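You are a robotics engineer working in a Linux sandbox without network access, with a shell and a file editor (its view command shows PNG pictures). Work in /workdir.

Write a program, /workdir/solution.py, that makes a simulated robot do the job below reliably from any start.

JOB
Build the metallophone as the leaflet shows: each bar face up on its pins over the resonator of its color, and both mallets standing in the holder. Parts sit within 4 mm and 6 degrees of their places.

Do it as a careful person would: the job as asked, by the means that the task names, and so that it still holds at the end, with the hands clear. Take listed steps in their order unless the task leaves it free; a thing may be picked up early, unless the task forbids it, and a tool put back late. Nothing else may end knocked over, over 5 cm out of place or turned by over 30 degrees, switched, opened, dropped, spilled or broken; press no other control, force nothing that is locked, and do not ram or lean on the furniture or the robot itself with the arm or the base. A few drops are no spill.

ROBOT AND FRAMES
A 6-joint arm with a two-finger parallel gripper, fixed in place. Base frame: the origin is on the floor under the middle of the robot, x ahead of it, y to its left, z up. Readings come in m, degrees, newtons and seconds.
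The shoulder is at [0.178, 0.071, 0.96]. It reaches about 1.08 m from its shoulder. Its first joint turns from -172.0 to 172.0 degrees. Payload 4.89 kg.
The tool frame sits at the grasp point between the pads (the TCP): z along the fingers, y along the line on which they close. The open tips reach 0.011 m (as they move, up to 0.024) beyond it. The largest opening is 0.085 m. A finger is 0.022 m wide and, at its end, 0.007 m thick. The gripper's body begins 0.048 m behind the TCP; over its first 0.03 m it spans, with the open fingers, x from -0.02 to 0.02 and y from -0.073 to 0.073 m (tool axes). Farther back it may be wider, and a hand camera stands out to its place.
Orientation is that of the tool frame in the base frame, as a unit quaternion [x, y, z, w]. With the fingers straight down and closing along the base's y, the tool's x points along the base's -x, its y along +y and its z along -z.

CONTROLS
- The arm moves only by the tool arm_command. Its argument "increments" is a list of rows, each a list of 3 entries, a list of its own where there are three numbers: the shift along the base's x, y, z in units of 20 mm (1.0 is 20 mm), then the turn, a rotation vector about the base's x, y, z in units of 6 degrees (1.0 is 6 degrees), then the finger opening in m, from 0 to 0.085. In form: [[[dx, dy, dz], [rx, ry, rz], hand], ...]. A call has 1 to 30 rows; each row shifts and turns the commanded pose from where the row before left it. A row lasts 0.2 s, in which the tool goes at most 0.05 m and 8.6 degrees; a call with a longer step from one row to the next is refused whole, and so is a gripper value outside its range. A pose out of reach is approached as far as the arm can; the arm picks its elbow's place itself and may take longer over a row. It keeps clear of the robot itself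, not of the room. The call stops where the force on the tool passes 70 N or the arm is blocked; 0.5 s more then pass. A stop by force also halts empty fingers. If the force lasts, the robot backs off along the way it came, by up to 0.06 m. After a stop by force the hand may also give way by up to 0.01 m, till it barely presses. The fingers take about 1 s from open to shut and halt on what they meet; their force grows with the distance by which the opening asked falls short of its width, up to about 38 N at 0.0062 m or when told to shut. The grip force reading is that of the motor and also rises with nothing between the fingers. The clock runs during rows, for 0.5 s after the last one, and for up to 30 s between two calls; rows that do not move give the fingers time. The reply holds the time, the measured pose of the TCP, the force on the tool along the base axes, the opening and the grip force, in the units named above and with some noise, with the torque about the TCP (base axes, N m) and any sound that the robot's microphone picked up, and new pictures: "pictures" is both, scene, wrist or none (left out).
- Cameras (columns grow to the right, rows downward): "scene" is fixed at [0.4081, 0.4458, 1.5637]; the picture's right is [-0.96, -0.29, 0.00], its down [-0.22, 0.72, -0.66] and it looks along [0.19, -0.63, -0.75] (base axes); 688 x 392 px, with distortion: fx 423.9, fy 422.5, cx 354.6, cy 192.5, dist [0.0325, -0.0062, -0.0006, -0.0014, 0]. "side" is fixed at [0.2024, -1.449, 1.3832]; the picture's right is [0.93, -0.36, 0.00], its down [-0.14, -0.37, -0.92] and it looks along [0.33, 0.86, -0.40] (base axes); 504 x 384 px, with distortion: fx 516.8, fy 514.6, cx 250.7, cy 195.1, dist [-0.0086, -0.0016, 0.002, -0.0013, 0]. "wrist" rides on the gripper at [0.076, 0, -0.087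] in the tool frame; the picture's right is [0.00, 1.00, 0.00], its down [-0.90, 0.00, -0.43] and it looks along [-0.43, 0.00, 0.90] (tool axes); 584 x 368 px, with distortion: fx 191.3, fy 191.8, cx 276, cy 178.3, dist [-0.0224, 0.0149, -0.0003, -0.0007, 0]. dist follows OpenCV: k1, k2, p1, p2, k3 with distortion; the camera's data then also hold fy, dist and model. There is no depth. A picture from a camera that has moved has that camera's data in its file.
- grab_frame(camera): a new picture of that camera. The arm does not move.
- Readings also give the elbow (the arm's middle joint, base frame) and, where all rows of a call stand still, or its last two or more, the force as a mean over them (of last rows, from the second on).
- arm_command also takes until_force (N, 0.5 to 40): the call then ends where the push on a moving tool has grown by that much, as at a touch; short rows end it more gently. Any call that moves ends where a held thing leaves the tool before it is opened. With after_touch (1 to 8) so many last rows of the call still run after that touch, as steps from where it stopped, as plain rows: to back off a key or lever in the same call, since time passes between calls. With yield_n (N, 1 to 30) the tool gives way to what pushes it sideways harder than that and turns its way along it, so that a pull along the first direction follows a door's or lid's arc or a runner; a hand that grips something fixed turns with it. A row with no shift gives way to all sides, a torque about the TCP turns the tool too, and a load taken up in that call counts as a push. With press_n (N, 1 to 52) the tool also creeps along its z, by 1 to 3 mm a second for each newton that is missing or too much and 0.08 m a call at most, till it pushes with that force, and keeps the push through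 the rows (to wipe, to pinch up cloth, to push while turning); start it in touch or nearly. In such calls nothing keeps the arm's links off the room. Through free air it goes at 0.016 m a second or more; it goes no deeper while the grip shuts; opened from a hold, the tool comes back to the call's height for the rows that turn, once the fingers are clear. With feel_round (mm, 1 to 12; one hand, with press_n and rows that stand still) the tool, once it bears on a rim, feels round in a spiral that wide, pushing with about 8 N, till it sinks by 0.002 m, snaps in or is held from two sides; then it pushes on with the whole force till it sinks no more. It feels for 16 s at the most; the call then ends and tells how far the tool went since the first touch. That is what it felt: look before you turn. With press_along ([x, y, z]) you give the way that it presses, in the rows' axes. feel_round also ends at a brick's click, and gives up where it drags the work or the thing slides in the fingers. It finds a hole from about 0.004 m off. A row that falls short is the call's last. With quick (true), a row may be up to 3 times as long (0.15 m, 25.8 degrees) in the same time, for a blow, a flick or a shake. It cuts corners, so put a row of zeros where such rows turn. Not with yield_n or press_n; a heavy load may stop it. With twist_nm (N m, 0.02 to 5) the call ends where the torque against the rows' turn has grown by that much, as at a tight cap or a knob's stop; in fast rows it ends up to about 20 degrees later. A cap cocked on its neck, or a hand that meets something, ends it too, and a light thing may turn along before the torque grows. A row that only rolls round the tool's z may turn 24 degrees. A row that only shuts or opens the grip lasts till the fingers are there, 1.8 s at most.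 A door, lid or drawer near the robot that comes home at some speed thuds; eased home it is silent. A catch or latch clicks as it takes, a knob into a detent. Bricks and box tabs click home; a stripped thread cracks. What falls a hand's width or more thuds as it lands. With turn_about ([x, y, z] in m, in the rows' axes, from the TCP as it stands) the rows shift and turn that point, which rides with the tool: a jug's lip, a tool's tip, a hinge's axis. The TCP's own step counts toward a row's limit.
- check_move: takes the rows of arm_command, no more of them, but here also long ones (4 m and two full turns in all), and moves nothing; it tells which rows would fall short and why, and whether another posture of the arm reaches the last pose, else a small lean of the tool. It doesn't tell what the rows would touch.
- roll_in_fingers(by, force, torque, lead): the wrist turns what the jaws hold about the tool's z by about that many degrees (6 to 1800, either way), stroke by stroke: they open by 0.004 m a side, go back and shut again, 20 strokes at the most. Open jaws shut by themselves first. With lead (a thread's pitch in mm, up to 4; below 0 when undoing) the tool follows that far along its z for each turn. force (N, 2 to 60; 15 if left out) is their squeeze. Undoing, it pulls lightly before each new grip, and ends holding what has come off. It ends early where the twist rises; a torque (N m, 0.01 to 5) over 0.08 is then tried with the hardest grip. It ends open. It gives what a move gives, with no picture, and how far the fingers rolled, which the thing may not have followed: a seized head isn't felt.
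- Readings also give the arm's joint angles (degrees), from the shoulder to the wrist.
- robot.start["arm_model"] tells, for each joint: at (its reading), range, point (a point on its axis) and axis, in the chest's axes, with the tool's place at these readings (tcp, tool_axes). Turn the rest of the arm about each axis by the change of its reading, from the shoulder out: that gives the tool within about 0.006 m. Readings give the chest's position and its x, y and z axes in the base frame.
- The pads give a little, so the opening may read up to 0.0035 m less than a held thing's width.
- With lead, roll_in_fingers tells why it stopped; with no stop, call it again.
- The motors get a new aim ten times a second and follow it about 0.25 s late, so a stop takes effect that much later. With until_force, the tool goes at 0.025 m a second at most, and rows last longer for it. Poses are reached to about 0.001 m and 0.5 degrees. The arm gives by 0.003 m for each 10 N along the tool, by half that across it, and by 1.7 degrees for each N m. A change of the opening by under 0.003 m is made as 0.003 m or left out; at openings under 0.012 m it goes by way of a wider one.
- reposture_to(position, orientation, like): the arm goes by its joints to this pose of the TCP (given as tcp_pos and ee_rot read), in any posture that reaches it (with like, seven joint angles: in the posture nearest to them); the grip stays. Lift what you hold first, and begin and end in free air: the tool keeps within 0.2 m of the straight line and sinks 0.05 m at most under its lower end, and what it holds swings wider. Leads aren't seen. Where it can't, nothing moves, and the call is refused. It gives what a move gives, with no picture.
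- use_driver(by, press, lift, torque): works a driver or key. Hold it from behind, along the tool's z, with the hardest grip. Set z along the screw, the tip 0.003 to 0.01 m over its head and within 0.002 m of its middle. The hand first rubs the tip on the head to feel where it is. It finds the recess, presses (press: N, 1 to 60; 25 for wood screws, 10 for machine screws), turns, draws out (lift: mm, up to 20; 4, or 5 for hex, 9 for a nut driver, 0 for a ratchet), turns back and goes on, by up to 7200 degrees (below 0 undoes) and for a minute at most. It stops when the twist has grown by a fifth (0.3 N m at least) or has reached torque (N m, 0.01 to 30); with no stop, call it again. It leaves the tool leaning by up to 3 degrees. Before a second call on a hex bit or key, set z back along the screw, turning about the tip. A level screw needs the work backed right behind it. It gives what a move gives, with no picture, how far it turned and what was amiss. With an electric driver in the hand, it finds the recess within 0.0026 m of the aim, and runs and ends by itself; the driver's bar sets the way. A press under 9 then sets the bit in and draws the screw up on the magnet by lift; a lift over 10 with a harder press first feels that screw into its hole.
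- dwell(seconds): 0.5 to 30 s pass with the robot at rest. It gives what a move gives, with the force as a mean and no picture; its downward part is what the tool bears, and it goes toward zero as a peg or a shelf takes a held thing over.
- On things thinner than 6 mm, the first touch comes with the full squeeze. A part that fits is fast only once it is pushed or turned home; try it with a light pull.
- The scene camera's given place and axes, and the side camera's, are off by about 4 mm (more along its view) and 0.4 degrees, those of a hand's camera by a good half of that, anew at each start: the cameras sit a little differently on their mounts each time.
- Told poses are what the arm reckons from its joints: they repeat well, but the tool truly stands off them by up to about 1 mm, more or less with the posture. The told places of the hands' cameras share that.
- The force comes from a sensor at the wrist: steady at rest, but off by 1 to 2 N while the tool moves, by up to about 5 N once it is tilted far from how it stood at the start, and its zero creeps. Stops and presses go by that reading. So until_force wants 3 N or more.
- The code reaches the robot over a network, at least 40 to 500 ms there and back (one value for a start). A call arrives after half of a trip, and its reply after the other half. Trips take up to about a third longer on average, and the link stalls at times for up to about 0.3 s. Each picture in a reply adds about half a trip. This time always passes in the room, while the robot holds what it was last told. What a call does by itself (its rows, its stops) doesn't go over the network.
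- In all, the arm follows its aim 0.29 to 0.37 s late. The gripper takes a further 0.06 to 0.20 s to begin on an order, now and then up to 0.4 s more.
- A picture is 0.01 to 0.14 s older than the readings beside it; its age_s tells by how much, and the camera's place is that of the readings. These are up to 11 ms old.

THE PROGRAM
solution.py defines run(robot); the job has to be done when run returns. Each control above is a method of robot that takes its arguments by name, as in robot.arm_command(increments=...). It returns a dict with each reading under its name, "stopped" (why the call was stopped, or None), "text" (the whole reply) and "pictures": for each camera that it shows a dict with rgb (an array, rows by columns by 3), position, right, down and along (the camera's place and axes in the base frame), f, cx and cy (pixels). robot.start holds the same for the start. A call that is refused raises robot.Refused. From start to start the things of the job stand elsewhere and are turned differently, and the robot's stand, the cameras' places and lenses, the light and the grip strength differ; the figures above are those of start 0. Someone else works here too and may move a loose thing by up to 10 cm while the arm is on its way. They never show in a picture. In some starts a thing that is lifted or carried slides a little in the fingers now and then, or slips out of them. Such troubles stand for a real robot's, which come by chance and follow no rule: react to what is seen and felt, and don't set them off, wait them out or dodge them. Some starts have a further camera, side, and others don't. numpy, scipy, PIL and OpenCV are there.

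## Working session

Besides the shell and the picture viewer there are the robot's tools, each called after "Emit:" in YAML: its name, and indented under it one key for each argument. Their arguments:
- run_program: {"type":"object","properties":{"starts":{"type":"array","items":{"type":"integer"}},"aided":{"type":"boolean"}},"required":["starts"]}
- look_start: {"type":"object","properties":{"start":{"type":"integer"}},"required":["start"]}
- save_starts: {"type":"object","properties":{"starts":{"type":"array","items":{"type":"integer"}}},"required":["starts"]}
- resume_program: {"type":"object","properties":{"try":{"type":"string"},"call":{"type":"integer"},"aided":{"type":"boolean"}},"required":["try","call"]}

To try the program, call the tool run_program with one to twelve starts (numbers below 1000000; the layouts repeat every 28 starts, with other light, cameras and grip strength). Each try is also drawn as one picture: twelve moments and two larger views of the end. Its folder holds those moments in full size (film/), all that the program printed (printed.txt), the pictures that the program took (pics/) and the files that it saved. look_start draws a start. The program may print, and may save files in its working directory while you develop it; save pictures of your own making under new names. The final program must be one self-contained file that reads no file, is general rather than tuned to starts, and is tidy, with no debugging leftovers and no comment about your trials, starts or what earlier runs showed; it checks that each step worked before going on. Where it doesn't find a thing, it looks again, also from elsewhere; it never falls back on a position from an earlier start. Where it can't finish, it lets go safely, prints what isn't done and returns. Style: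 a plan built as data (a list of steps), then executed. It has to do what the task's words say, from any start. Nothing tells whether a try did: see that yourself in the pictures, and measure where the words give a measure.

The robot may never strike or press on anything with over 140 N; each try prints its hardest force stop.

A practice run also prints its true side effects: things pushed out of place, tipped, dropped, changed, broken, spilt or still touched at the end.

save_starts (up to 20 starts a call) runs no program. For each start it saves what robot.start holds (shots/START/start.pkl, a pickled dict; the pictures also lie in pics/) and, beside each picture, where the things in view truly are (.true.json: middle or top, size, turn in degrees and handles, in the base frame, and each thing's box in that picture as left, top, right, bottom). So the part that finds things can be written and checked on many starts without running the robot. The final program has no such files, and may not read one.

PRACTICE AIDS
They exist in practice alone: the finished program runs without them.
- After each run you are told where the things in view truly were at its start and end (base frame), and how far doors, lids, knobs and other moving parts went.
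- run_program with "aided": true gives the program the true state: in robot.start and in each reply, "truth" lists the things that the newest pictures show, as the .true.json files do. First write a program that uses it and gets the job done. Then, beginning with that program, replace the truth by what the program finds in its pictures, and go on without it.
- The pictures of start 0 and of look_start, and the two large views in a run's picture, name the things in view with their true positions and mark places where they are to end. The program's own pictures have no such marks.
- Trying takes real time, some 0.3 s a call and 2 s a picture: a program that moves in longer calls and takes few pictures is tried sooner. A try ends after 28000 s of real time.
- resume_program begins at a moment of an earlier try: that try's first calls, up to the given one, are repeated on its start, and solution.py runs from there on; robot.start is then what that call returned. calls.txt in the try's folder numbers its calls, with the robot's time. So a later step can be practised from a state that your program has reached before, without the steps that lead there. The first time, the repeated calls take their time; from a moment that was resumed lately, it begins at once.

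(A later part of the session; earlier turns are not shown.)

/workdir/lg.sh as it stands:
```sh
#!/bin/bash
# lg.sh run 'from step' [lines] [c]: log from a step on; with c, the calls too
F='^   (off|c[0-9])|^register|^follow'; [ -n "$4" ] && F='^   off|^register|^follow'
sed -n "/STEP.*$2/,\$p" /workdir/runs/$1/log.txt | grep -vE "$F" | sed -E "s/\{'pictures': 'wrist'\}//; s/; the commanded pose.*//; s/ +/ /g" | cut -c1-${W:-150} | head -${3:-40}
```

```bash
cd /workdir; cat src/i_job.py
```

```text
# ---------------------------------------------------------------- the job

# Looks of the hand's camera: the point looked at (mm), the tool's yaw and tilt, and the distance (mm).
# Overviews are given in the base frame, the others from the instrument's frame or from a part.
OVERVIEWS = [((950, -150, 800), 0, 30, 500)] + [((720, y, 750), 0, 0, 450) for y in (100, -150, -400)]
SURVEY = [((-150, -350, 0), 0, 0, 250), ((10, -350, 0), 0, 20, 250), ((-170, -20, 0), 0, 25, 250),
          ((-150, 310, 0), 0, 0, 250), ((20, 310, 0), 0, 15, 250), ((0, 300, 0), 90, 20, 230),
          ((0, 60, 75), 90, 30, 200), ((110, -20, 0), 150, 0, 270), ((40, -340, 0), 150, 0, 250),
          ((-150, 0, 0), -90, 15, 230), ((0, -60, 75), -90, 25, 200)]
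AROUND = [((0, 0, 0), -60, 10, 250), ((0, 0, 0), 0, 25, 250), ((0, 0, 0), 70, 10, 250), ((0, 0, 0), 140, 0, 250)]
INSPECTION = [((0, 80, 90), 0, 20, 200), ((0, -80, 90), 0, 20, 230), ((0, -200, 90), 60, 45, 260)]
ATTEMPTS = 9
HOVER = 6 * MM  # how far above its entry a part is measured against its place

# Rounds of feeling for a seat: the number of tries, and by how much (mm) the camera may misjudge the part's distance.
FEELING = [(8, 1.2), (16, 2.2), (24, 3.5)]

# How far a held part may be off, across the fingers, between them and upward as it was taken:
# if it came from a flat top, and if it leaned or has slid.
FIRM, LOOSE = spreads((0.6, 0.3, 0.08), (0.15, 0.1, 0.1)), spreads((1.5, 0.5, 1.0), (0.5, 2, 0.3))


class Builder:
    """The steps of the job.

    part is the one in work, and source is where it was last taken from. While it is held, hold is the grip on it,
    in_hand its pose in the tool's frame and doubt how far that may be off, along the axes of doubt_axes.
    """

    def __init__(self, robot, parts):
        self.arm, self.bench = Arm(robot), Bench(parts)
        self.room_views = [View(picture) for name, picture in robot.start['pictures'].items() if name != 'wrist']
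        self.part = self.source = self.hold = self.in_hand = self.doubt = self.doubt_axes = None

    def travel(self, target):
        held = None if self.hold is None else self.part
        if held:
            held.pose = self.arm.aim @ self.in_hand
        self.arm.go(*route(self.bench, self.arm.aim, target, self.arm.width, held))

    def looks(self, origin, places):
        views, self.arm.opening = [], OPEN
        for point, yaw, tilt, distance in places:
            tool = viewpoint(self.bench, origin + np.multiply(point, MM), yaw, tilt, distance * MM)
            if tool is not None:
                self.travel(tool)
                views.append(self.arm.look())
        return views

    # ---- finding

    def survey(self):
        """Find the frame, what stands around it and the parts, and learn how the hand's camera sits."""
        bench, views = self.bench, []
        for point, yaw, tilt, distance in OVERVIEWS:
            self.arm.go(viewpoint(bench, np.multiply(point, MM), yaw + bench.random.uniform(-10, 10), tilt, distance * MM))
            views.append(self.arm.look())
        if not bench.find_fixtures(views + self.room_views):
            raise Trouble('the frame, its mat and the leaflet were not all found')
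        views += self.looks(bench.frame.pose[:3, 3], SURVEY)
        if not bench.refine_fixtures(views):
            raise Trouble('the frame is not where it was first seen')
        bench.find_missing(views, LIKELY)
        bench.calibrate(views)
        if bench.missing:
            self.scan([])

    def scan(self, views):
        """Look all over the table, from new places each time, for the parts that are missing or have been moved."""
        bench = self.bench
        views += self.looks(bench.frame.pose[:3, 3] + bench.random.uniform(-0.03, 0.03, 3) * (X + Y), SURVEY)
        bench.follow_frame(views)
        bench.forget_moved(views, bench.frame.middle, np.inf)
        bench.find_missing(views, SURE)
        for part in bench.missing:
            if part.pose is None and part.lead is not None:
                place = apply(part.lead, [part.shape.bounds[0]])[0]
                bench.find_missing(views + self.looks(place, AROUND), LIKELY, bench.region(place, (0.15, 0.15)))

    def relocate(self):
        """Find the part in work: first where it was left or along the hand's last way, then all over the table."""
        bench, place = self.bench, np.r_[self.arm.pose[:2, 3], self.bench.level]
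        if self.part.placed:
            place = apply(bench.seat_of(self.part), [self.part.shape.bounds[0]])[0]
        elif self.source is not None:
            place[:2] += np.clip(self.source[:2] - place[:2], -0.08, 0.08)
        views = self.looks(place, AROUND)
        bench.follow_frame(views)
        bench.sits(self.part, views)
        bench.forget_moved(views, place, 0.25)
        bench.find_missing(views, SURE, bench.region(place, (0.22, 0.22)))
        if bench.missing:
            self.scan(views)
        if self.part.pose is None:
            raise Trouble('it was not found')

    # ---- handling

    def make_room(self):
        """Drag the part clear of its neighbours with the shut fingers; gives whether there is a way to."""
        arm, part = self.arm, self.part
        press, drag = choose_drag(self.bench, part) or (None, None)
        if press is not None:
            dbg('drag', part.name, (drag * 1e3).round(1))  #dbg
            arm.opening, tool = 0, part.pose @ press
            self.travel(backed(tool, STAND_OFF))
            if not self.bench.measure(part, arm.look()):
                raise Trouble('it is not where it was')
            tool = part.pose @ press
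            if not arm.feel((backed(tool, 6 * MM), 5 * MM), (backed(tool, -6 * MM), 1.5 * MM)):
                raise Trouble('the fingers did not meet it')
            arm.feel((backed(arm.aim, -2 * MM), 1 * MM), (shifted(backed(arm.aim, -2 * MM), drag), 3 * MM), force=25)
            arm.go(backed(arm.aim, STAND_OFF))
            part.pose = shifted(part.pose, drag)
        return press is not None

    def take(self, wary):
        """Look at the part from close by, grip it and check the grip; gives the planned carry."""
        arm, bench, part = self.arm, self.bench, self.part
        for _ in range(3):
            carry, spare = choose_take(bench, part)
            hemmed = part.misses or carry.grip is None or carry.grip.cost >= AWKWARD
            if hemmed and part.drag and abs(part.pose[2, 2]) > cos(35) and self.make_room():
                carry, spare = choose_take(bench, part)
            if carry.grip is None:
                raise Trouble('no grip on it is in reach and clear of the other things')
            dbg('carry', part.name, round(carry.cost, 2), carry.take, carry.leave, carry.rest is not None, carry.drop, mmdeg(carry.grip.tools[0]))  #dbg
            planned = part.pose @ carry.grip.tools[carry.take]
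            arm.opening = min(carry.grip.width + 2 * spare, OPEN)
            self.travel(backed(planned, STAND_OFF))
            view = arm.look()
            if not bench.measure(part, view):
                raise Trouble('it is not where it was')
            if wary and bench.forget_moved([view], part.middle, 0.13):
                raise Trouble('something near it has been moved')
            tool = part.pose @ carry.grip.tools[carry.take]
            if np.all(np.abs(step_of(inverse(planned) @ tool)) < spreads(3, 3)):
                break
        arm.feel((backed(tool, 0.04), 5 * MM), (backed(tool, 6 * MM), 5 * MM), (tool, 2 * MM))
        if np.linalg.norm(arm.pose[:3, 3] - tool[:3, 3]) > 3 * MM:
            part.misses.append(tool)
            raise Trouble('the fingers met something on their way to it')
        arm.fingers(0)
        off = step_of(inverse(arm.pose) @ tool) * [1, 0, 1, 0, 1, 0]
        self.hold, self.in_hand = carry.grip, nudge(off) @ inverse(carry.grip.tools[carry.take])
        self.doubt, self.source = FIRM if lies_flat(part) else LOOSE, part.middle
        self.doubt_axes = pose(rotation=axes_from(arm.pose[2, :3], np.cross(Y, arm.pose[2, :3])))
        if not self.holds():
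            part.misses.append(tool)
            raise Trouble('the fingers did not get hold of it')
        part.placed = False
        return carry

    def holds(self):
        return self.hold is not None and max(self.hold.width - 4.5 * MM, 0.8 * MM) < self.arm.width < self.hold.width + 3.5 * MM

    def check_grip(self):
        if not self.holds():
            raise Trouble('it has slipped from the fingers')

    def watch(self):
        """Measure where the frame stands and how the part sits in the fingers; gives whether it has slid."""
        arm, bench, part, before = self.arm, self.bench, self.part, self.in_hand
        view = arm.look()
        self.check_grip()
        starts, trials = [(view.tool @ before, self.doubt)], []
        if not isinstance(part, Mallet):  # its plain handle lies in line with the camera, so only touch tells of a slide
            guesses = view.tool @ nudge(bench.random.normal(0, spreads((6, 0.3, 6), (0.5, 8, 0.5)), (3000, 6))) @ before
            guesses = guesses[np.argsort(-rate(part.shape, guesses, [view], [], 1.5 * MM))[:60]]
            starts += [(guess, LOOSE) for guess in [view.tool @ before, *best_apart(part.shape, guesses, 2 * MM, 4)]]
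        for part.pose, doubt in starts:
            fit({part: doubt}, [view], bench.things(), (4, 2.5, 2), pivots={part: inverse(before) @ self.doubt_axes})
            trials.append((support(part, [view], bench.things()) * (1 if trials else 1.12), part.pose, doubt))
        score, part.pose, self.doubt = max(trials, key=lambda trial: trial[0])
        if not bench.register(view):
            raise Trouble('the frame is not where it was')
        self.in_hand = inverse(view.tool) @ part.pose
        slide = step_of(self.in_hand @ inverse(before))
        dbg('watch', np.round([t[0] for t in trials], 2), mmdeg(nudge(slide)), 'keys', ((apply(part.pose, part.keys) - apply(bench.seat_of(part), part.keys)) * 1e3).round(1).tolist())  #dbg
        if score < UNLIKELY:
            raise Trouble('it cannot be made out in the fingers')
        return np.any(np.abs(slide) > spreads(3, 3))

    def bring(self, goal, carry):
        """Carry the held part to a goal pose, in the way round that the carry has chosen."""
        self.in_hand = self.in_hand @ carry.grip.tools[carry.take] @ inverse(carry.grip.tools[carry.leave])
        self.travel(goal @ inverse(self.in_hand))
        self.check_grip()

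    def replan(self, stops=0):
        """The best carry for the part as it now sits in the fingers."""
        turns = self.hold.tools @ inverse(self.hold.tools[0])
        hold = Grip(turns @ inverse(self.in_hand), self.hold.width, 0, max(stops, self.hold.stops))
        self.part.pose = self.arm.pose @ self.in_hand
        return choose_carry(self.bench, self.part, [(hold, np.r_[0, np.full(len(turns) - 1, np.inf)])])

    def gap(self):
        """How far the held part's keys are from their places."""
        keys = self.part.keys
        return np.mean(apply(self.arm.pose @ self.in_hand, keys) - apply(self.bench.seat_of(self.part), keys), 0)

    def feel_in(self, drop, tries, spread):
        """Feel the held part down to drop above its seat; gives whether it went in.

        errors are guesses at how far it is from where it seems to be. Each time that it catches, those that
        do not explain this lose belief, and the next try goes where most belief is left.
        """
        arm, part, random = self.arm, self.part, self.bench.random
        sight = unit(apply(self.in_hand, part.keys).mean(0) - HAND_CAMERA[:3, 3])
        ways = np.r_[np.diag((spread / 2, 0.4 + spread / 12, spread / 2)), [spread * sight]] @ arm.pose[:3, :3].T
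        errors = random.standard_t(3, (30000, 4)) @ ways * MM
        errors = errors[np.linalg.norm(errors, axis=1) < 10 * MM]
        home, belief = pose(arm.pose[:3, 3] - self.gap(), arm.aim[:3, :3]), np.ones(len(errors))
        place, start, (force, stride) = np.zeros(3), part.entry + HOVER, part.touch
        for _ in range(tries):
            line, engaged = shifted(home, place), max(min(start - 10 * MM, part.entry - HOVER), drop)
            arm.feel((shifted(arm.aim, (start - self.gap()[2]) * Z), 3 * MM), (shifted(line, start * Z), 1.5 * MM),
                     (shifted(line, engaged * Z), stride), (shifted(line, drop * Z), 2.7 * stride), force=force)
            self.check_grip()
            gap = self.gap()
            dbg('insert', round((gap[2] - part.entry) * 1e3, 1), 'aim', (place[:2] * 1e3).round(1), 'at', (gap[:2] * 1e3).round(1), 'sight', unit(ways[3]).round(1), round(gap[2] * 1e3, 1), round(drop * 1e3, 1))  #dbg
            if gap[2] < max(drop + 3 * MM, part.longest_drop):
                return True
            met = gap + random.uniform(0.4, 1, (len(errors), 1)) * (place - gap) * (X + Y)  # the push bends the hand aside
            belief *= part.catches(met + errors + random.normal(0, 0.25 * MM, errors.shape))
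            places = -random.choice(errors, 400, p=belief / belief.sum()) * (X + Y)
            place = places[np.exp(-np.sum((places[:, None] - places) ** 2, 2) / (0.9 * MM) ** 2).sum(1).argmax()]
            start = gap[2] + 2 * MM if np.linalg.norm((place - gap)[:2]) < 1.5 * MM else max(gap[2], part.entry) + 3 * MM
        arm.go(shifted(arm.aim, (part.entry + 12 * MM - self.gap()[2]) * Z))
        return False

    def insert(self, drop):
        """Lower the held part into its seat; gives False if it has slid in the fingers instead."""
        for tries, spread in FEELING:
            self.arm.feel((shifted(self.bench.seat_of(self.part), (self.part.entry + HOVER) * Z) @ inverse(self.in_hand), 5 * MM))
            if self.watch():
                return False
            if self.feel_in(drop, tries, spread):
                return True
        raise Trouble('it does not go into its place')

    def release(self):
        self.arm.fingers(self.arm.opening or self.arm.width + 8 * MM)
        self.hold = None
        self.arm.go(backed(self.arm.aim, STAND_OFF))

    def set_down(self, carry):
        """Lay the held part on the mat; if it is left to tip over, it has to be found anew."""
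        arm = self.arm
        self.bring(shifted(carry.rest, 0.09 * Z), carry)
        rest = carry.rest @ inverse(self.in_hand)
        arm.feel((shifted(rest, (carry.drop + 5 * MM) * Z), 5 * MM), (shifted(rest, carry.drop * Z), 1.5 * MM), force=4)
        self.check_grip()
        self.part.pose, self.source = shifted(arm.pose @ self.in_hand, -carry.drop * Z), None
        if levelled(self.part) is None:
            self.source, self.part.pose = self.part.middle, None
        self.release()

    def deliver(self, carry):
        """Put the held part into its seat and look whether it sits there, or put it down where it can be taken better."""
        bench, part = self.bench, self.part
        for _ in range(5):
            if carry.grip is None:
                break
            if carry.rest is not None:
                return self.set_down(carry)
            self.bring(shifted(bench.seat_of(part), (part.entry + 0.025) * Z), carry)
            if not self.watch() and self.insert(carry.drop):
                part.placed = True
                self.release()
                view, part.pose = self.arm.look(), bench.seat_of(part)
                if not (bench.register(view) and bench.sits(part, [view])):
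                    raise Trouble('it does not sit in its place')
                return None
            carry = self.replan()
        raise Trouble('it keeps sliding in the fingers')

    def let_go(self):
        """After trouble: put down what is held, draw the open hand back, and forget where the part in work is."""
        arm, part = self.arm, self.part
        carry = self.replan(stops=1) if self.holds() else None
        if carry and carry.grip:
            self.set_down(carry)
        elif part:
            if carry or self.hold and arm.width > 3 * MM:  # lower it until it meets something
                arm.feel((shifted(arm.aim, (self.bench.level - arm.aim[2, 3]) * Z), 4 * MM))
            self.release()
        if part:
            part.pose, part.seated = None, False

    # ---- steps

    def install(self, part):
        """Bring one part to its place, by way of the mat where it has to be taken anew."""
        self.part = part
        for _ in range(6):
            wary = part.pose is not None
            if not wary:
                self.relocate()
            if not part.seated:
                self.deliver(self.take(wary))
            if part.seated:
                self.part = self.source = None
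                return
        raise Trouble('it cannot be laid so that a grip suits its place')

    def inspect(self):
        """Look over the bars and the mallets, and put back what has left its place."""
        bench, parts = self.bench, [part for part in self.bench.parts if isinstance(part, (Bar, Mallet))]
        for _ in range(2):
            for part in parts:
                if not part.seated:
                    self.install(part)
            views = self.looks(bench.frame.pose[:3, 3], INSPECTION)
            bench.register(views[0])
            if all([bench.sits(part, views) for part in parts]):
                return
        raise Trouble('not all parts are seen in their places')

    def carry_out(self, step):
        """Run a step, letting go and trying again where it goes wrong; gives the last trouble if it never works."""
        problem = None
        for attempt in range(ATTEMPTS + 1):
            try:
                if problem:
                    self.let_go()
                if attempt < ATTEMPTS:
                    return step()
            except (Trouble, self.arm.robot.Refused) as trouble:
                dbg('TROUBLE', trouble)  #dbg
                problem = trouble
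        return problem


def run(robot):
    parts = [*map(Tube, range(8)), Rail(1), Rail(-1), *map(Bar, range(8)), Mallet(1), Mallet(-1)]
    builder = Builder(robot, parts)
    plan = [('find the parts', builder.survey)]
    plan += [(f'fit the {part.name}', partial(builder.install, part)) for part in parts]
    plan += [('inspect the instrument', builder.inspect)]
    for number, (name, step) in enumerate(plan):
        dbg('STEP', name)  #dbg
        problem = builder.carry_out(step)
        if problem:
            print(f'Could not {name}: {problem}. Not done: {", ".join(name for name, _ in plan[number:])}.')
            return
    print('The metallophone is built.')
```

```bash
cd /workdir; cat src/f_arm.py src/g_bench.py
```

```text
# ---------------------------------------------------------------- moving the arm

LANDING, DRIFT = 0.3 * MM, 0.8 * MM  # how far a move ends from its aim, and how far the aim strays in a metre of moves


class Trouble(Exception):
    """A step went wrong in a way that a fresh look and another attempt may mend."""


class Arm:
    """The robot's controls in terms of tool poses, which are reckoned as the hand's camera reckons them.

    The robot takes only steps, so aim keeps an estimate of its commanded pose, with doubt as its variance.
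    """

    def __init__(self, robot):
        self.robot, self.reply = robot, robot.start
        self.opening = min(robot.start['gripper_width'], OPEN)
        self.mount, self.offset = np.eye(4), np.zeros(3)
        self.view(robot.start['pictures']['wrist'])
        self.aim, self.doubt = self.pose, LANDING ** 2

    @property
    def pose(self):
        return pose(self.reply['tcp_pos'] + self.offset, Rotation.from_quat(self.reply['ee_rot']).as_matrix())

    @property
    def width(self):
        return self.reply['gripper_width']

    def view(self, picture):
        view = View(picture, self.mount, min(self.width, OPEN))
        view.tool = view.told @ inverse(HAND_CAMERA)
        self.offset = view.tool[:3, 3] - self.reply['tcp_pos']
        dbg('picture', self, view, picture)  #dbg
        return view

    def _send(self, rows, **options):
        self.reply = self.robot.arm_command(increments=rows, **options)
        dbg('sent', self, rows, options)  #dbg
        return self.reply['stopped']

    def follow(self, way, **options):
        """Move through these poses; gives why the arm stopped short, or None."""
        for first in range(0, len(way), 30):
            poses = np.r_[[self.aim], way[first:first + 30]]
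            shifts = np.diff(poses[:, :3, 3], axis=0)
            turns = rotvec(poses[1:, :3, :3] @ np.swapaxes(poses[:-1, :3, :3], 1, 2))
            stopped = self._send([[(a / 0.02).tolist(), (b / 6).tolist(), self.opening] for a, b in zip(shifts, turns)], **options)
            here = self.pose[:3, 3]
            if stopped and 'until_force' in options:  # a touch leaves the aim on the way, as far along as the tool got
                along = np.sum((here - poses[:-1, :3, 3]) * shifts, 1) / (np.sum(shifts ** 2, 1) + 1e-12)
                points = poses[:-1, :3, 3] + np.clip(along, 0, 1)[:, None] * shifts
                row = np.linalg.norm(points - here, axis=1).argmin()
                self.aim = pose(points[row], poses[row + 1, :3, :3])
                return stopped
            if stopped or np.linalg.norm(here - poses[-1, :3, 3]) > 6 * MM:
                self.aim, self.doubt = self.pose, 4 * LANDING ** 2
                return stopped or 'it fell short'
            self.doubt += DRIFT ** 2 * np.linalg.norm(shifts, axis=1).sum()
            trust = self.doubt / (self.doubt + LANDING ** 2)
            dbg('   off', ((here - poses[-1, :3, 3]) * 1e3).round(1), rotvec(self.pose[:3, :3] @ poses[-1, :3, :3].T).round(2))  #dbg
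            self.aim, self.doubt = shifted(poses[-1], trust * (here - poses[-1, :3, 3])), (1 - trust) * self.doubt
        return None

    def go(self, *targets):
        """Move through free air by way of these poses, pausing at each so that no corner is cut."""
        legs = [sweep(a, b, 0.035) for a, b in zip((self.aim,) + targets, targets) if not np.allclose(a, b)]
        stopped = self.follow([tool for leg in legs for tool in [*leg, leg[-1]]][:-1])
        if stopped:
            raise Trouble(f'the arm stopped on its way ({stopped})')

    def feel(self, *legs, force=5.0):
        """Move slowly along legs, each a pose and a length of step; gives whether a touch ended the move early."""
        starts = [self.aim] + [target for target, _ in legs]
        way = np.concatenate([sweep(start, *leg) for start, leg in zip(starts, legs)])
        return self.follow(way, until_force=force) is not None

    def fingers(self, opening):
        self.opening = float(np.clip(opening, 0, OPEN))
        self._send([[[0, 0, 0], [0, 0, 0], self.opening]] * 2)

    def look(self):
        self._send([[[0, 0, 0], [0, 0, 0], self.opening]], pictures='wrist')
        return self.view(self.reply['pictures']['wrist'])


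# ---------------------------------------------------------------- the bench and what lies on it

WORKSPACE = ((0.3, 1.2), (-0.8, 0.6), (0.66, 1.1))
BENCH_HEIGHTS = (0.70, 0.80)
SURE, LIKELY, UNLIKELY = 0.66, 0.48, 0.27
SEATED = 4 * MM
USUAL, TOPPLED, RAISED = range(3)  # scopes of a search: for a part that lies as usual, in any way, or on top of something
VIEW_SLACK, MOUNT_SLACK = spreads(0.25, 0.04), spreads(3, 0.3)


class Bench:
    """What is known of the things on the table."""

    def __init__(self, parts):
        self.frame, self.mat, self.leaflet, self.parts = Frame(), Mat(), Leaflet(), parts
        self.level = None  # the height of the mat's top
        self.random = np.random.default_rng(0)

    def things(self, *but):
        return [thing for thing in [self.frame, self.mat, self.leaflet] + self.parts
                if thing.pose is not None and thing not in but]

    def obstacles(self, *but):
        """The things, and also the seats of parts that were left there and have not been seen since."""
        return self.things(*but) + [Body(part.name, part.shape, self.frame.pose @ part.seat)
                                    for part in self.missing if part.placed]

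    @property
    def built(self):
        return [self.frame] + [part for part in self.parts if part.seated]

    @property
    def missing(self):
        return [part for part in self.parts if part.pose is None]

    def region(self, middle, half):
        """The space over the table within half of this place."""
        heights = (self.level - (MAT_THICKNESS + 5) * MM, self.level + 0.25)
        return tuple((middle[k] - half[k], middle[k] + half[k]) for k in range(2)) + (heights,)

    def guesses(self, part, views, region, scope):
        """Poses to start a part's search from."""
        shape, others, random = part.shape, self.things(part), self.random
        levels = self.level + np.array([-MAT_THICKNESS, 1 if isinstance(part, (Tube, Rail)) else 9]) * MM
        if isinstance(part, Tube):
            return np.concatenate([tube_guesses(shape, views, region, levels + rise * MM, others, random, scope == USUAL)
                                   for rise in ((12, FRAME_TOP) if scope == RAISED else (0,))])
        stances = part.stances[:1] if scope == USUAL else part.stances
        found = [along_edges(shape, stance, views, levels, random, 16000 if k < 2 else 4000) for k, stance in enumerate(stances)]
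        if scope == RAISED:
            lines = raised_lines(views, region, self.level, others, random)
            found += [along_lines(shape, stance, lines, random) for stance in stances[:3]]
        return np.concatenate(found)

    def find(self, part, views, least, region, scope):
        """Search these views for a part; a find that is not clear enough only becomes its lead."""
        others = self.things(part)
        for view in views:
            view.leave_out([other for other in others if isinstance(other, Part) and not other.seated])
        score = search(part, self.guesses(part, views, region, scope), views, region, others, self.random, part.lead)
        dbg('find', part.name, round(score, 2), part.pose is not None and (part.middle - self.frame.pose[:3, 3]).round(4) * 1e3, part.pose is not None and angle(part.pose[:3, 2], Z).round(1), scope)  #dbg
        part.lead, part.pose = (part.pose, None) if score < least else (None, part.pose)
        if part.pose is not None and part.letter:
            read_letter(part, views)
        elif part.pose is not None and isinstance(part, Mallet) and lies_flat(part):  # only its cradles keep it level
            part.pose = levelled(part, part.rests if part.middle[2] < self.level + 11 * MM else part.stances[:1])

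    def find_missing(self, views, least, region=None):
        """Search for the missing parts; the plain and clear finds come first, as they rule out false ones."""
        region = region or self.region(self.frame.pose[:3, 3], (0.36, 0.56))
        for bar, scope in ((SURE, USUAL), (SURE, TOPPLED), (SURE, RAISED), ((SURE + least) / 2, TOPPLED), (least, RAISED)):
            for part in sorted(self.missing, key=lambda part: [Bar, Rail, Mallet, Tube].index(type(part))):
                self.find(part, views, bar, region, scope)

    def find_fixtures(self, views):
        """Search for the frame, the leaflet and the mat, three times each for the best; gives whether all were found."""
        for thing in self.things():
            thing.pose = None
        for thing in (self.frame, self.leaflet, self.mat):
            region, levels = WORKSPACE, BENCH_HEIGHTS
            if thing is not self.frame:
                region, levels = self.region(self.frame.pose[:3, 3], (0.36, 0.56)), self.level + np.array([-MAT_THICKNESS, 1]) * MM
            for _ in range(3):
                guesses = along_edges(thing.shape, thing.stances[0], views, levels, self.random, 16000)
                score = search(thing, guesses, views, region, self.things(thing), self.random, thing.pose)
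                dbg('find', thing.name, round(score, 2))  #dbg
            if score < LIKELY:
                thing.pose = None
                return False
            self.level = self.frame.pose[2, 3]
        if self.mat.pose[:3, 0] @ self.frame.pose[:3, 1] < 0:  # its long battens are at the frame's wide end
            self.mat.pose = self.mat.pose @ pose(rotation=turn(Z, 180))
        return True

    def refine_fixtures(self, views):
        """Measure them anew from closer views; gives whether these show them about where they were."""
        for thing in (self.frame, self.leaflet, self.mat, self.frame):
            guesses = thing.pose @ nudge(self.random.normal(0, spreads(8, 1), (1500, 6)))
            score = search(thing, guesses, views, WORKSPACE, [], self.random)
            self.calibrate(views)
        dbg('refined', round(score, 2))  #dbg
        return score > LIKELY

    def calibrate(self, views):
        """Fit the things and the seat of the hand's camera to all these views at once."""
        things, self.mat.pose[2, 3] = self.things(self.leaflet), self.frame.pose[2, 3]
        loose = {thing: spreads(4, 2) for thing in things}
        for thing in things:
            if lies_flat(thing) or thing in (self.frame, self.mat) and levelled(thing) is not None:
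                thing.pose, loose[thing] = levelled(thing), spreads(4, (0.02, 0.02, 2))
        pivots = {thing: thing.room_axes for thing in things}
        fit(loose, views, self.things(), (5, 3), mount=MOUNT_SLACK, pivots=pivots)
        fit(loose, views, self.things(), (2.5, 2), slack=VIEW_SLACK, mount=MOUNT_SLACK, pivots=pivots)
        self.level = self.mat.pose[2, 3] = self.frame.pose[2, 3]
        dbg('calibrated', mmdeg(views[0].mount), self.frame.pose[:3, 3])  #dbg

    def measure(self, part, view):
        """Correct the pose of a loose part from a close view; gives whether the view shows it there."""
        before, others, bonus = part.pose, self.things(), 1.2 if lies_flat(part) else 1.0
        fit({part: spreads(1.5, 4)}, [view], others, (6, 4, 2.5, 2))
        trials, part.pose = [(support(part, [view], others), part.pose)], before
        if levelled(part) is not None:
            fit_level(part, [view], others, (6, 4, 2.5, 2), 0.5)
            trials.append((bonus * support(part, [view], others), part.pose))
        score, part.pose = max(trials, key=lambda trial: trial[0])
        if part.rolls:
            part.pose = pose(part.pose[:3, 3], axes_from(part.pose[:3, 2], before[:3, 0]))
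        dbg('measure', part.name, np.round([t[0] for t in trials], 2), mmdeg(inverse(before) @ part.pose))  #dbg
        if part.letter:
            read_letter(part, [view])
        return score > LIKELY

    def forget_moved(self, views, place, distance):
        """Forget the loose parts near this place that the views should show but do not; gives whether there are any."""
        missing = self.missing
        for part in self.things(self.mat, self.leaflet, *self.built):
            before, others = part.pose, self.things()
            if part.distance(place[None], distance)[0] < distance and agreement(part, views, others)[1] > 20:
                fit({part: spreads(2, 2)}, views, others, (3, 2))
                score = support(part, views, others)
                part.pose = before if score > UNLIKELY else None
                dbg('check', part.name, round(score, 2)) if score < 0.4 else 0  #dbg
        return self.missing != missing

    def built_support(self, views):
        """How well these views confirm the frame and what is seated on it, and how many points that is of."""
        shares, counts = np.transpose([agreement(thing, views, self.things()) for thing in self.built])
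        return shares @ counts / (counts.sum() + 15), counts.sum()

    def register(self, view):
        """Move the frame and all that is seated on it to where this view shows them; gives whether it confirms them."""
        top = apply(self.frame.pose, [FRAME_TOP * MM * Z])[0]
        upright = pose(np.r_[top[:2], self.level], axes_from(Z, self.frame.pose[:3, 0]))
        self.move_built(upright @ inverse(self.frame.pose))
        rigid = {thing: spreads(0.001, 0.001) for thing in self.built}
        fit(rigid, [view], self.things(), (5, 3), slack=spreads(1.5, 0.2))
        fit(rigid, [view], self.things(), (2, 1.5), slack=spreads(0.5, 0.1))
        confirmed = self.built_support([view])[0] > 0.4
        if confirmed:
            self.move_built(view.told @ view.mount @ inverse(view.pose))
        view.slack = np.eye(4)
        dbg('register', mmdeg(inverse(upright) @ self.frame.pose), confirmed)  #dbg
        return confirmed

    def follow_frame(self, views):
        """If these views show that the frame has been moved, search for it and move what is built with it."""
        before, (share, count) = self.frame.pose, self.built_support(views)
        dbg('follow_frame', round(share, 2), round(count))  #dbg
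        if share < UNLIKELY and count > 100:
            steps = self.random.normal(0, spreads((50, 50, 0), (0, 0, 8)), (20000, 6))
            score = search(self.frame, before @ nudge(steps), views, WORKSPACE, [self.leaflet], self.random)
            found, self.frame.pose = self.frame.pose, before
            if score > UNLIKELY:
                self.move_built(found @ inverse(before))

    def move_built(self, motion):
        for thing in self.built:
            thing.pose = motion @ thing.pose

    def seat_of(self, part):
        """Where the part belongs; a bar follows the pins of the two rails."""
        seat = self.frame.pose @ part.seat
        if isinstance(part, Bar):
            pins = np.concatenate([apply(rail.pose, np.outer(Rail.PINS * MM, X) + FELT_TOP * MM * Z)
                                   for rail in self.parts if isinstance(rail, Rail)])
            ends = np.array([pins[np.linalg.norm(pins - key, axis=1).argmin()] for key in apply(seat, part.keys)])
            seat = pose(ends.mean(0) + BAR_THICKNESS * MM * seat[:3, 2], axes_from(seat[:3, 2], ends[1] - ends[0]))
        return seat

    def sits(self, part, views):
        """Check whether these views show the part in its seat; if not, it counts as missing."""
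        leans = self.seat_of(part) @ nudge(self.random.normal(0, spreads(0, (part.sway, part.sway, 0)), (300, 6)))
        part.pose = seat = leans[rate(part.shape, leans, views, [], 1.5 * MM).argmax()]
        fit({part: spreads(1, 1.5)}, views, self.things(), (5, 3, 2, 1.5))
        miss = np.linalg.norm(apply(part.pose, part.keys) - apply(seat, part.keys), axis=1).max()
        part.seated = miss < SEATED and support(part, views, self.things()) > (LIKELY if part.placed else SURE)
        dbg('verify', part.name, round(support(part, views, self.things()), 2), round(miss * 1e3, 1), mmdeg(inverse(seat) @ part.pose), part.seated)  #dbg
        part.pose = seat if part.seated else None
        if part.seated:
            fit({part: spreads((0.3, 0.3, 0.01), (0.01, 0.01, 0.2))}, views, self.things(), (2, 1.5))
        return part.seated
```

```bash
cd /workdir; W=200 ./lg.sh 021_start52 'green' 22 c; grep -n 'green' runs/021_start52/log.txt | head -5; cat v/m6.py; cat v/g1.py; ls runs/021_start52/film runs/021_start52/pics | head -30
```

```text
STEP fit the green resonator
carry green resonator 0.34 17 18 False 0.005 [ 0. 0. 13.57 0. 180. 0. ]
 c68 t=221.7 n=14 p=[ 666.6 -425.4 871. ] f=[-0.2, 0.4, 0.6] w=46.5 g=0.0 
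 c69 t=222.8 n=1 p=[ 666.7 -425.2 871.1] f=[-0.4, 0.5, 0.5] w=46.5 g=0.1 pic28
measure green resonator [0.75 0.89] [-0.19 -0.52 -0.09 -0. 0. -0. ]
 c70 t=226.4 n=12 p=[ 666.7 -426.4 820.9] f=[-0.4, -0.1, 0.4] w=46.5 g=0.0 {'until_force': 5.0} 
 c71 t=228.4 n=2 p=[ 666.7 -426.4 820.9] f=[-0.4, -0.2, 0.5] w=0.0 g=21.8 
TROUBLE the fingers did not get hold of it
 c72 t=230.1 n=2 p=[ 666.7 -426.4 820.9] f=[-0.4, -0.2, 0.8] w=8.1 g=0.2 
 c73 t=231.4 n=2 p=[ 666.8 -426.2 870.3] f=[-0.6, -0.3, 0.2] w=8.1 g=0.1 
 c74 t=234.2 n=9 p=[ 672.3 -436.2 914.8] f=[-0.5, 0.5, 0.1] w=85.1 g=0.1 
 c75 t=235.3 n=1 p=[ 672.3 -436.2 914.6] f=[-0.4, 0.8, 0.1] w=85.1 g=0.0 pic29
 c76 t=238.2 n=9 p=[ 635.1 -425.2 912.1] f=[-0.9, 0.7, 0.4] w=85.1 g=0.0 
 c77 t=239.3 n=1 p=[ 635.1 -425.2 912.2] f=[-1.2, 0.6, 0.3] w=85.1 g=0.1 pic30
 c78 t=242.4 n=10 p=[ 670. -414.4 914.7] f=[-0.8, -0.7, 0.3] w=85.1 g=0.1 
 c79 t=243.5 n=1 p=[ 670. -414.5 914.9] f=[-0.8, -0.6, 0.2] w=85.1 g=0.0 pic31
verify green resonator 0.18 1.3 [ 0.25 0.3 1.02 -0.42 -0.49 -0. ] False
find green resonator 0.73 [ -24.7 -247.1 15.7] 85.7 0
TROUBLE no grip on it is in reach and clear of the other things
 c80 t=248.2 n=2 p=[ 670. -414.7 915.1] f=[-0.9, -0.5, 0.4] w=85.1 g=0.1 
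 c81 t=249.5 n=2 p=[ 666.6 -423.3 964.5] f=[-0.9, 0.1, 0.1] w=85.1 g=0.1 
 c82 t=254.0 n=18 p=[ 672.7 -437.7 915.9] f=[-0.7, 0.5, 0.5] w=85.1 g=0.1 
78:find green resonator 0.87 [ -84.1 -321.8   29.2] 0.0 0
174:STEP fit the green resonator
175:carry green resonator 0.34 17 18 False 0.005 [  0.     0.    13.57   0.   180.     0.  ]
179:measure green resonator [0.75 0.89] [-0.19 -0.52 -0.09 -0.    0.   -0.  ]
197:verify green resonator 0.18 1.3 [ 0.25  0.3   1.02 -0.42 -0.49 -0.  ] False
from dev import *
import sys
ims=[]
for a in sys.argv[1:]:
    r,ns=a.split(':')
    for n in ns.split(','):
        ims.append(big(shot(r,int(n)).rgb.astype(np.uint8),1.1))
save('v/a.png',grid(ims,2))
# offline relocation of a dropped part: g1.py run:first-last:partname
from dev import *
import sys,time,dev
def d(w,*a):
    if w=='find': print('  ',w,*a)
dev.dbg=d
ims=[]
for a in sys.argv[1:]:
    r,ns=a.split(':'); n0,n1=map(int,ns.split('-'))
    b,v=state(r,n0); views=[shot(r,n) for n in range(n0,n1+1)]; p=b.part; p.pose=None
    T=np.array([v.pose for v in views]); place=np.mean([t[:3,3]+t[:3,2]*(b.level-t[2,3])/t[2,2] for t in T],0)
    t0=time.time(); b.find_missing(views,SURE,b.region(place,(.3,.3))); print(a,p.name,round(time.time()-t0),'s')
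    if p.pose is None: p.pose=p.lead
    else:
        t0=time.time(); c,sp=choose_take(b,p)
        if c.grip is None: print('   no grip')
        else:
            goal=b.seat_of(p) if c.rest is None else c.rest; t1,t2=p.pose@c.grip.tools[c.take],goal@c.grip.tools[c.leave]
            print(f'   carry {c.cost:.1f} stops {c.grip.stops} gcost {c.grip.cost:.1f} tilt {angle(t1[:3,2],-Z):.0f}>{angle(t2[:3,2],-Z):.0f} goal tilt {angle(goal[:3,2],Z):.0f}',(goal[:3,3]-b.frame.pose[:3,3]).round(3),c.drop,round(time.time()-t0),'s')
    ims+=[draw(v,[p],b.things(),s=1,mask=False) for v in views[:3]]
save('v/a.png',grid(ims,3))
runs/021_start52/film:
00_0s.png
01_41s.png
02_61s.png
03_77s.png
04_126s.png
05_148s.png
06_182s.png
07_214s.png
08_254s.png
09_282s.png
10_333s.png
11_390s.png

runs/021_start52/pics:
000_scene.json
000_scene.png
000_side.json
000_side.png
000_wrist.json
000_wrist.png
002_wrist.json
002_wrist.png
005_wrist.json
005_wrist.png
007_wrist.json
007_wrist.png
010_wrist.json
010_wrist.png
013_wrist.json
```

```bash
cd /workdir; export OMP_NUM_THREADS=1; python3 v/m6.py 021_start52:28,29,30,31
```

```text
(no output)
```

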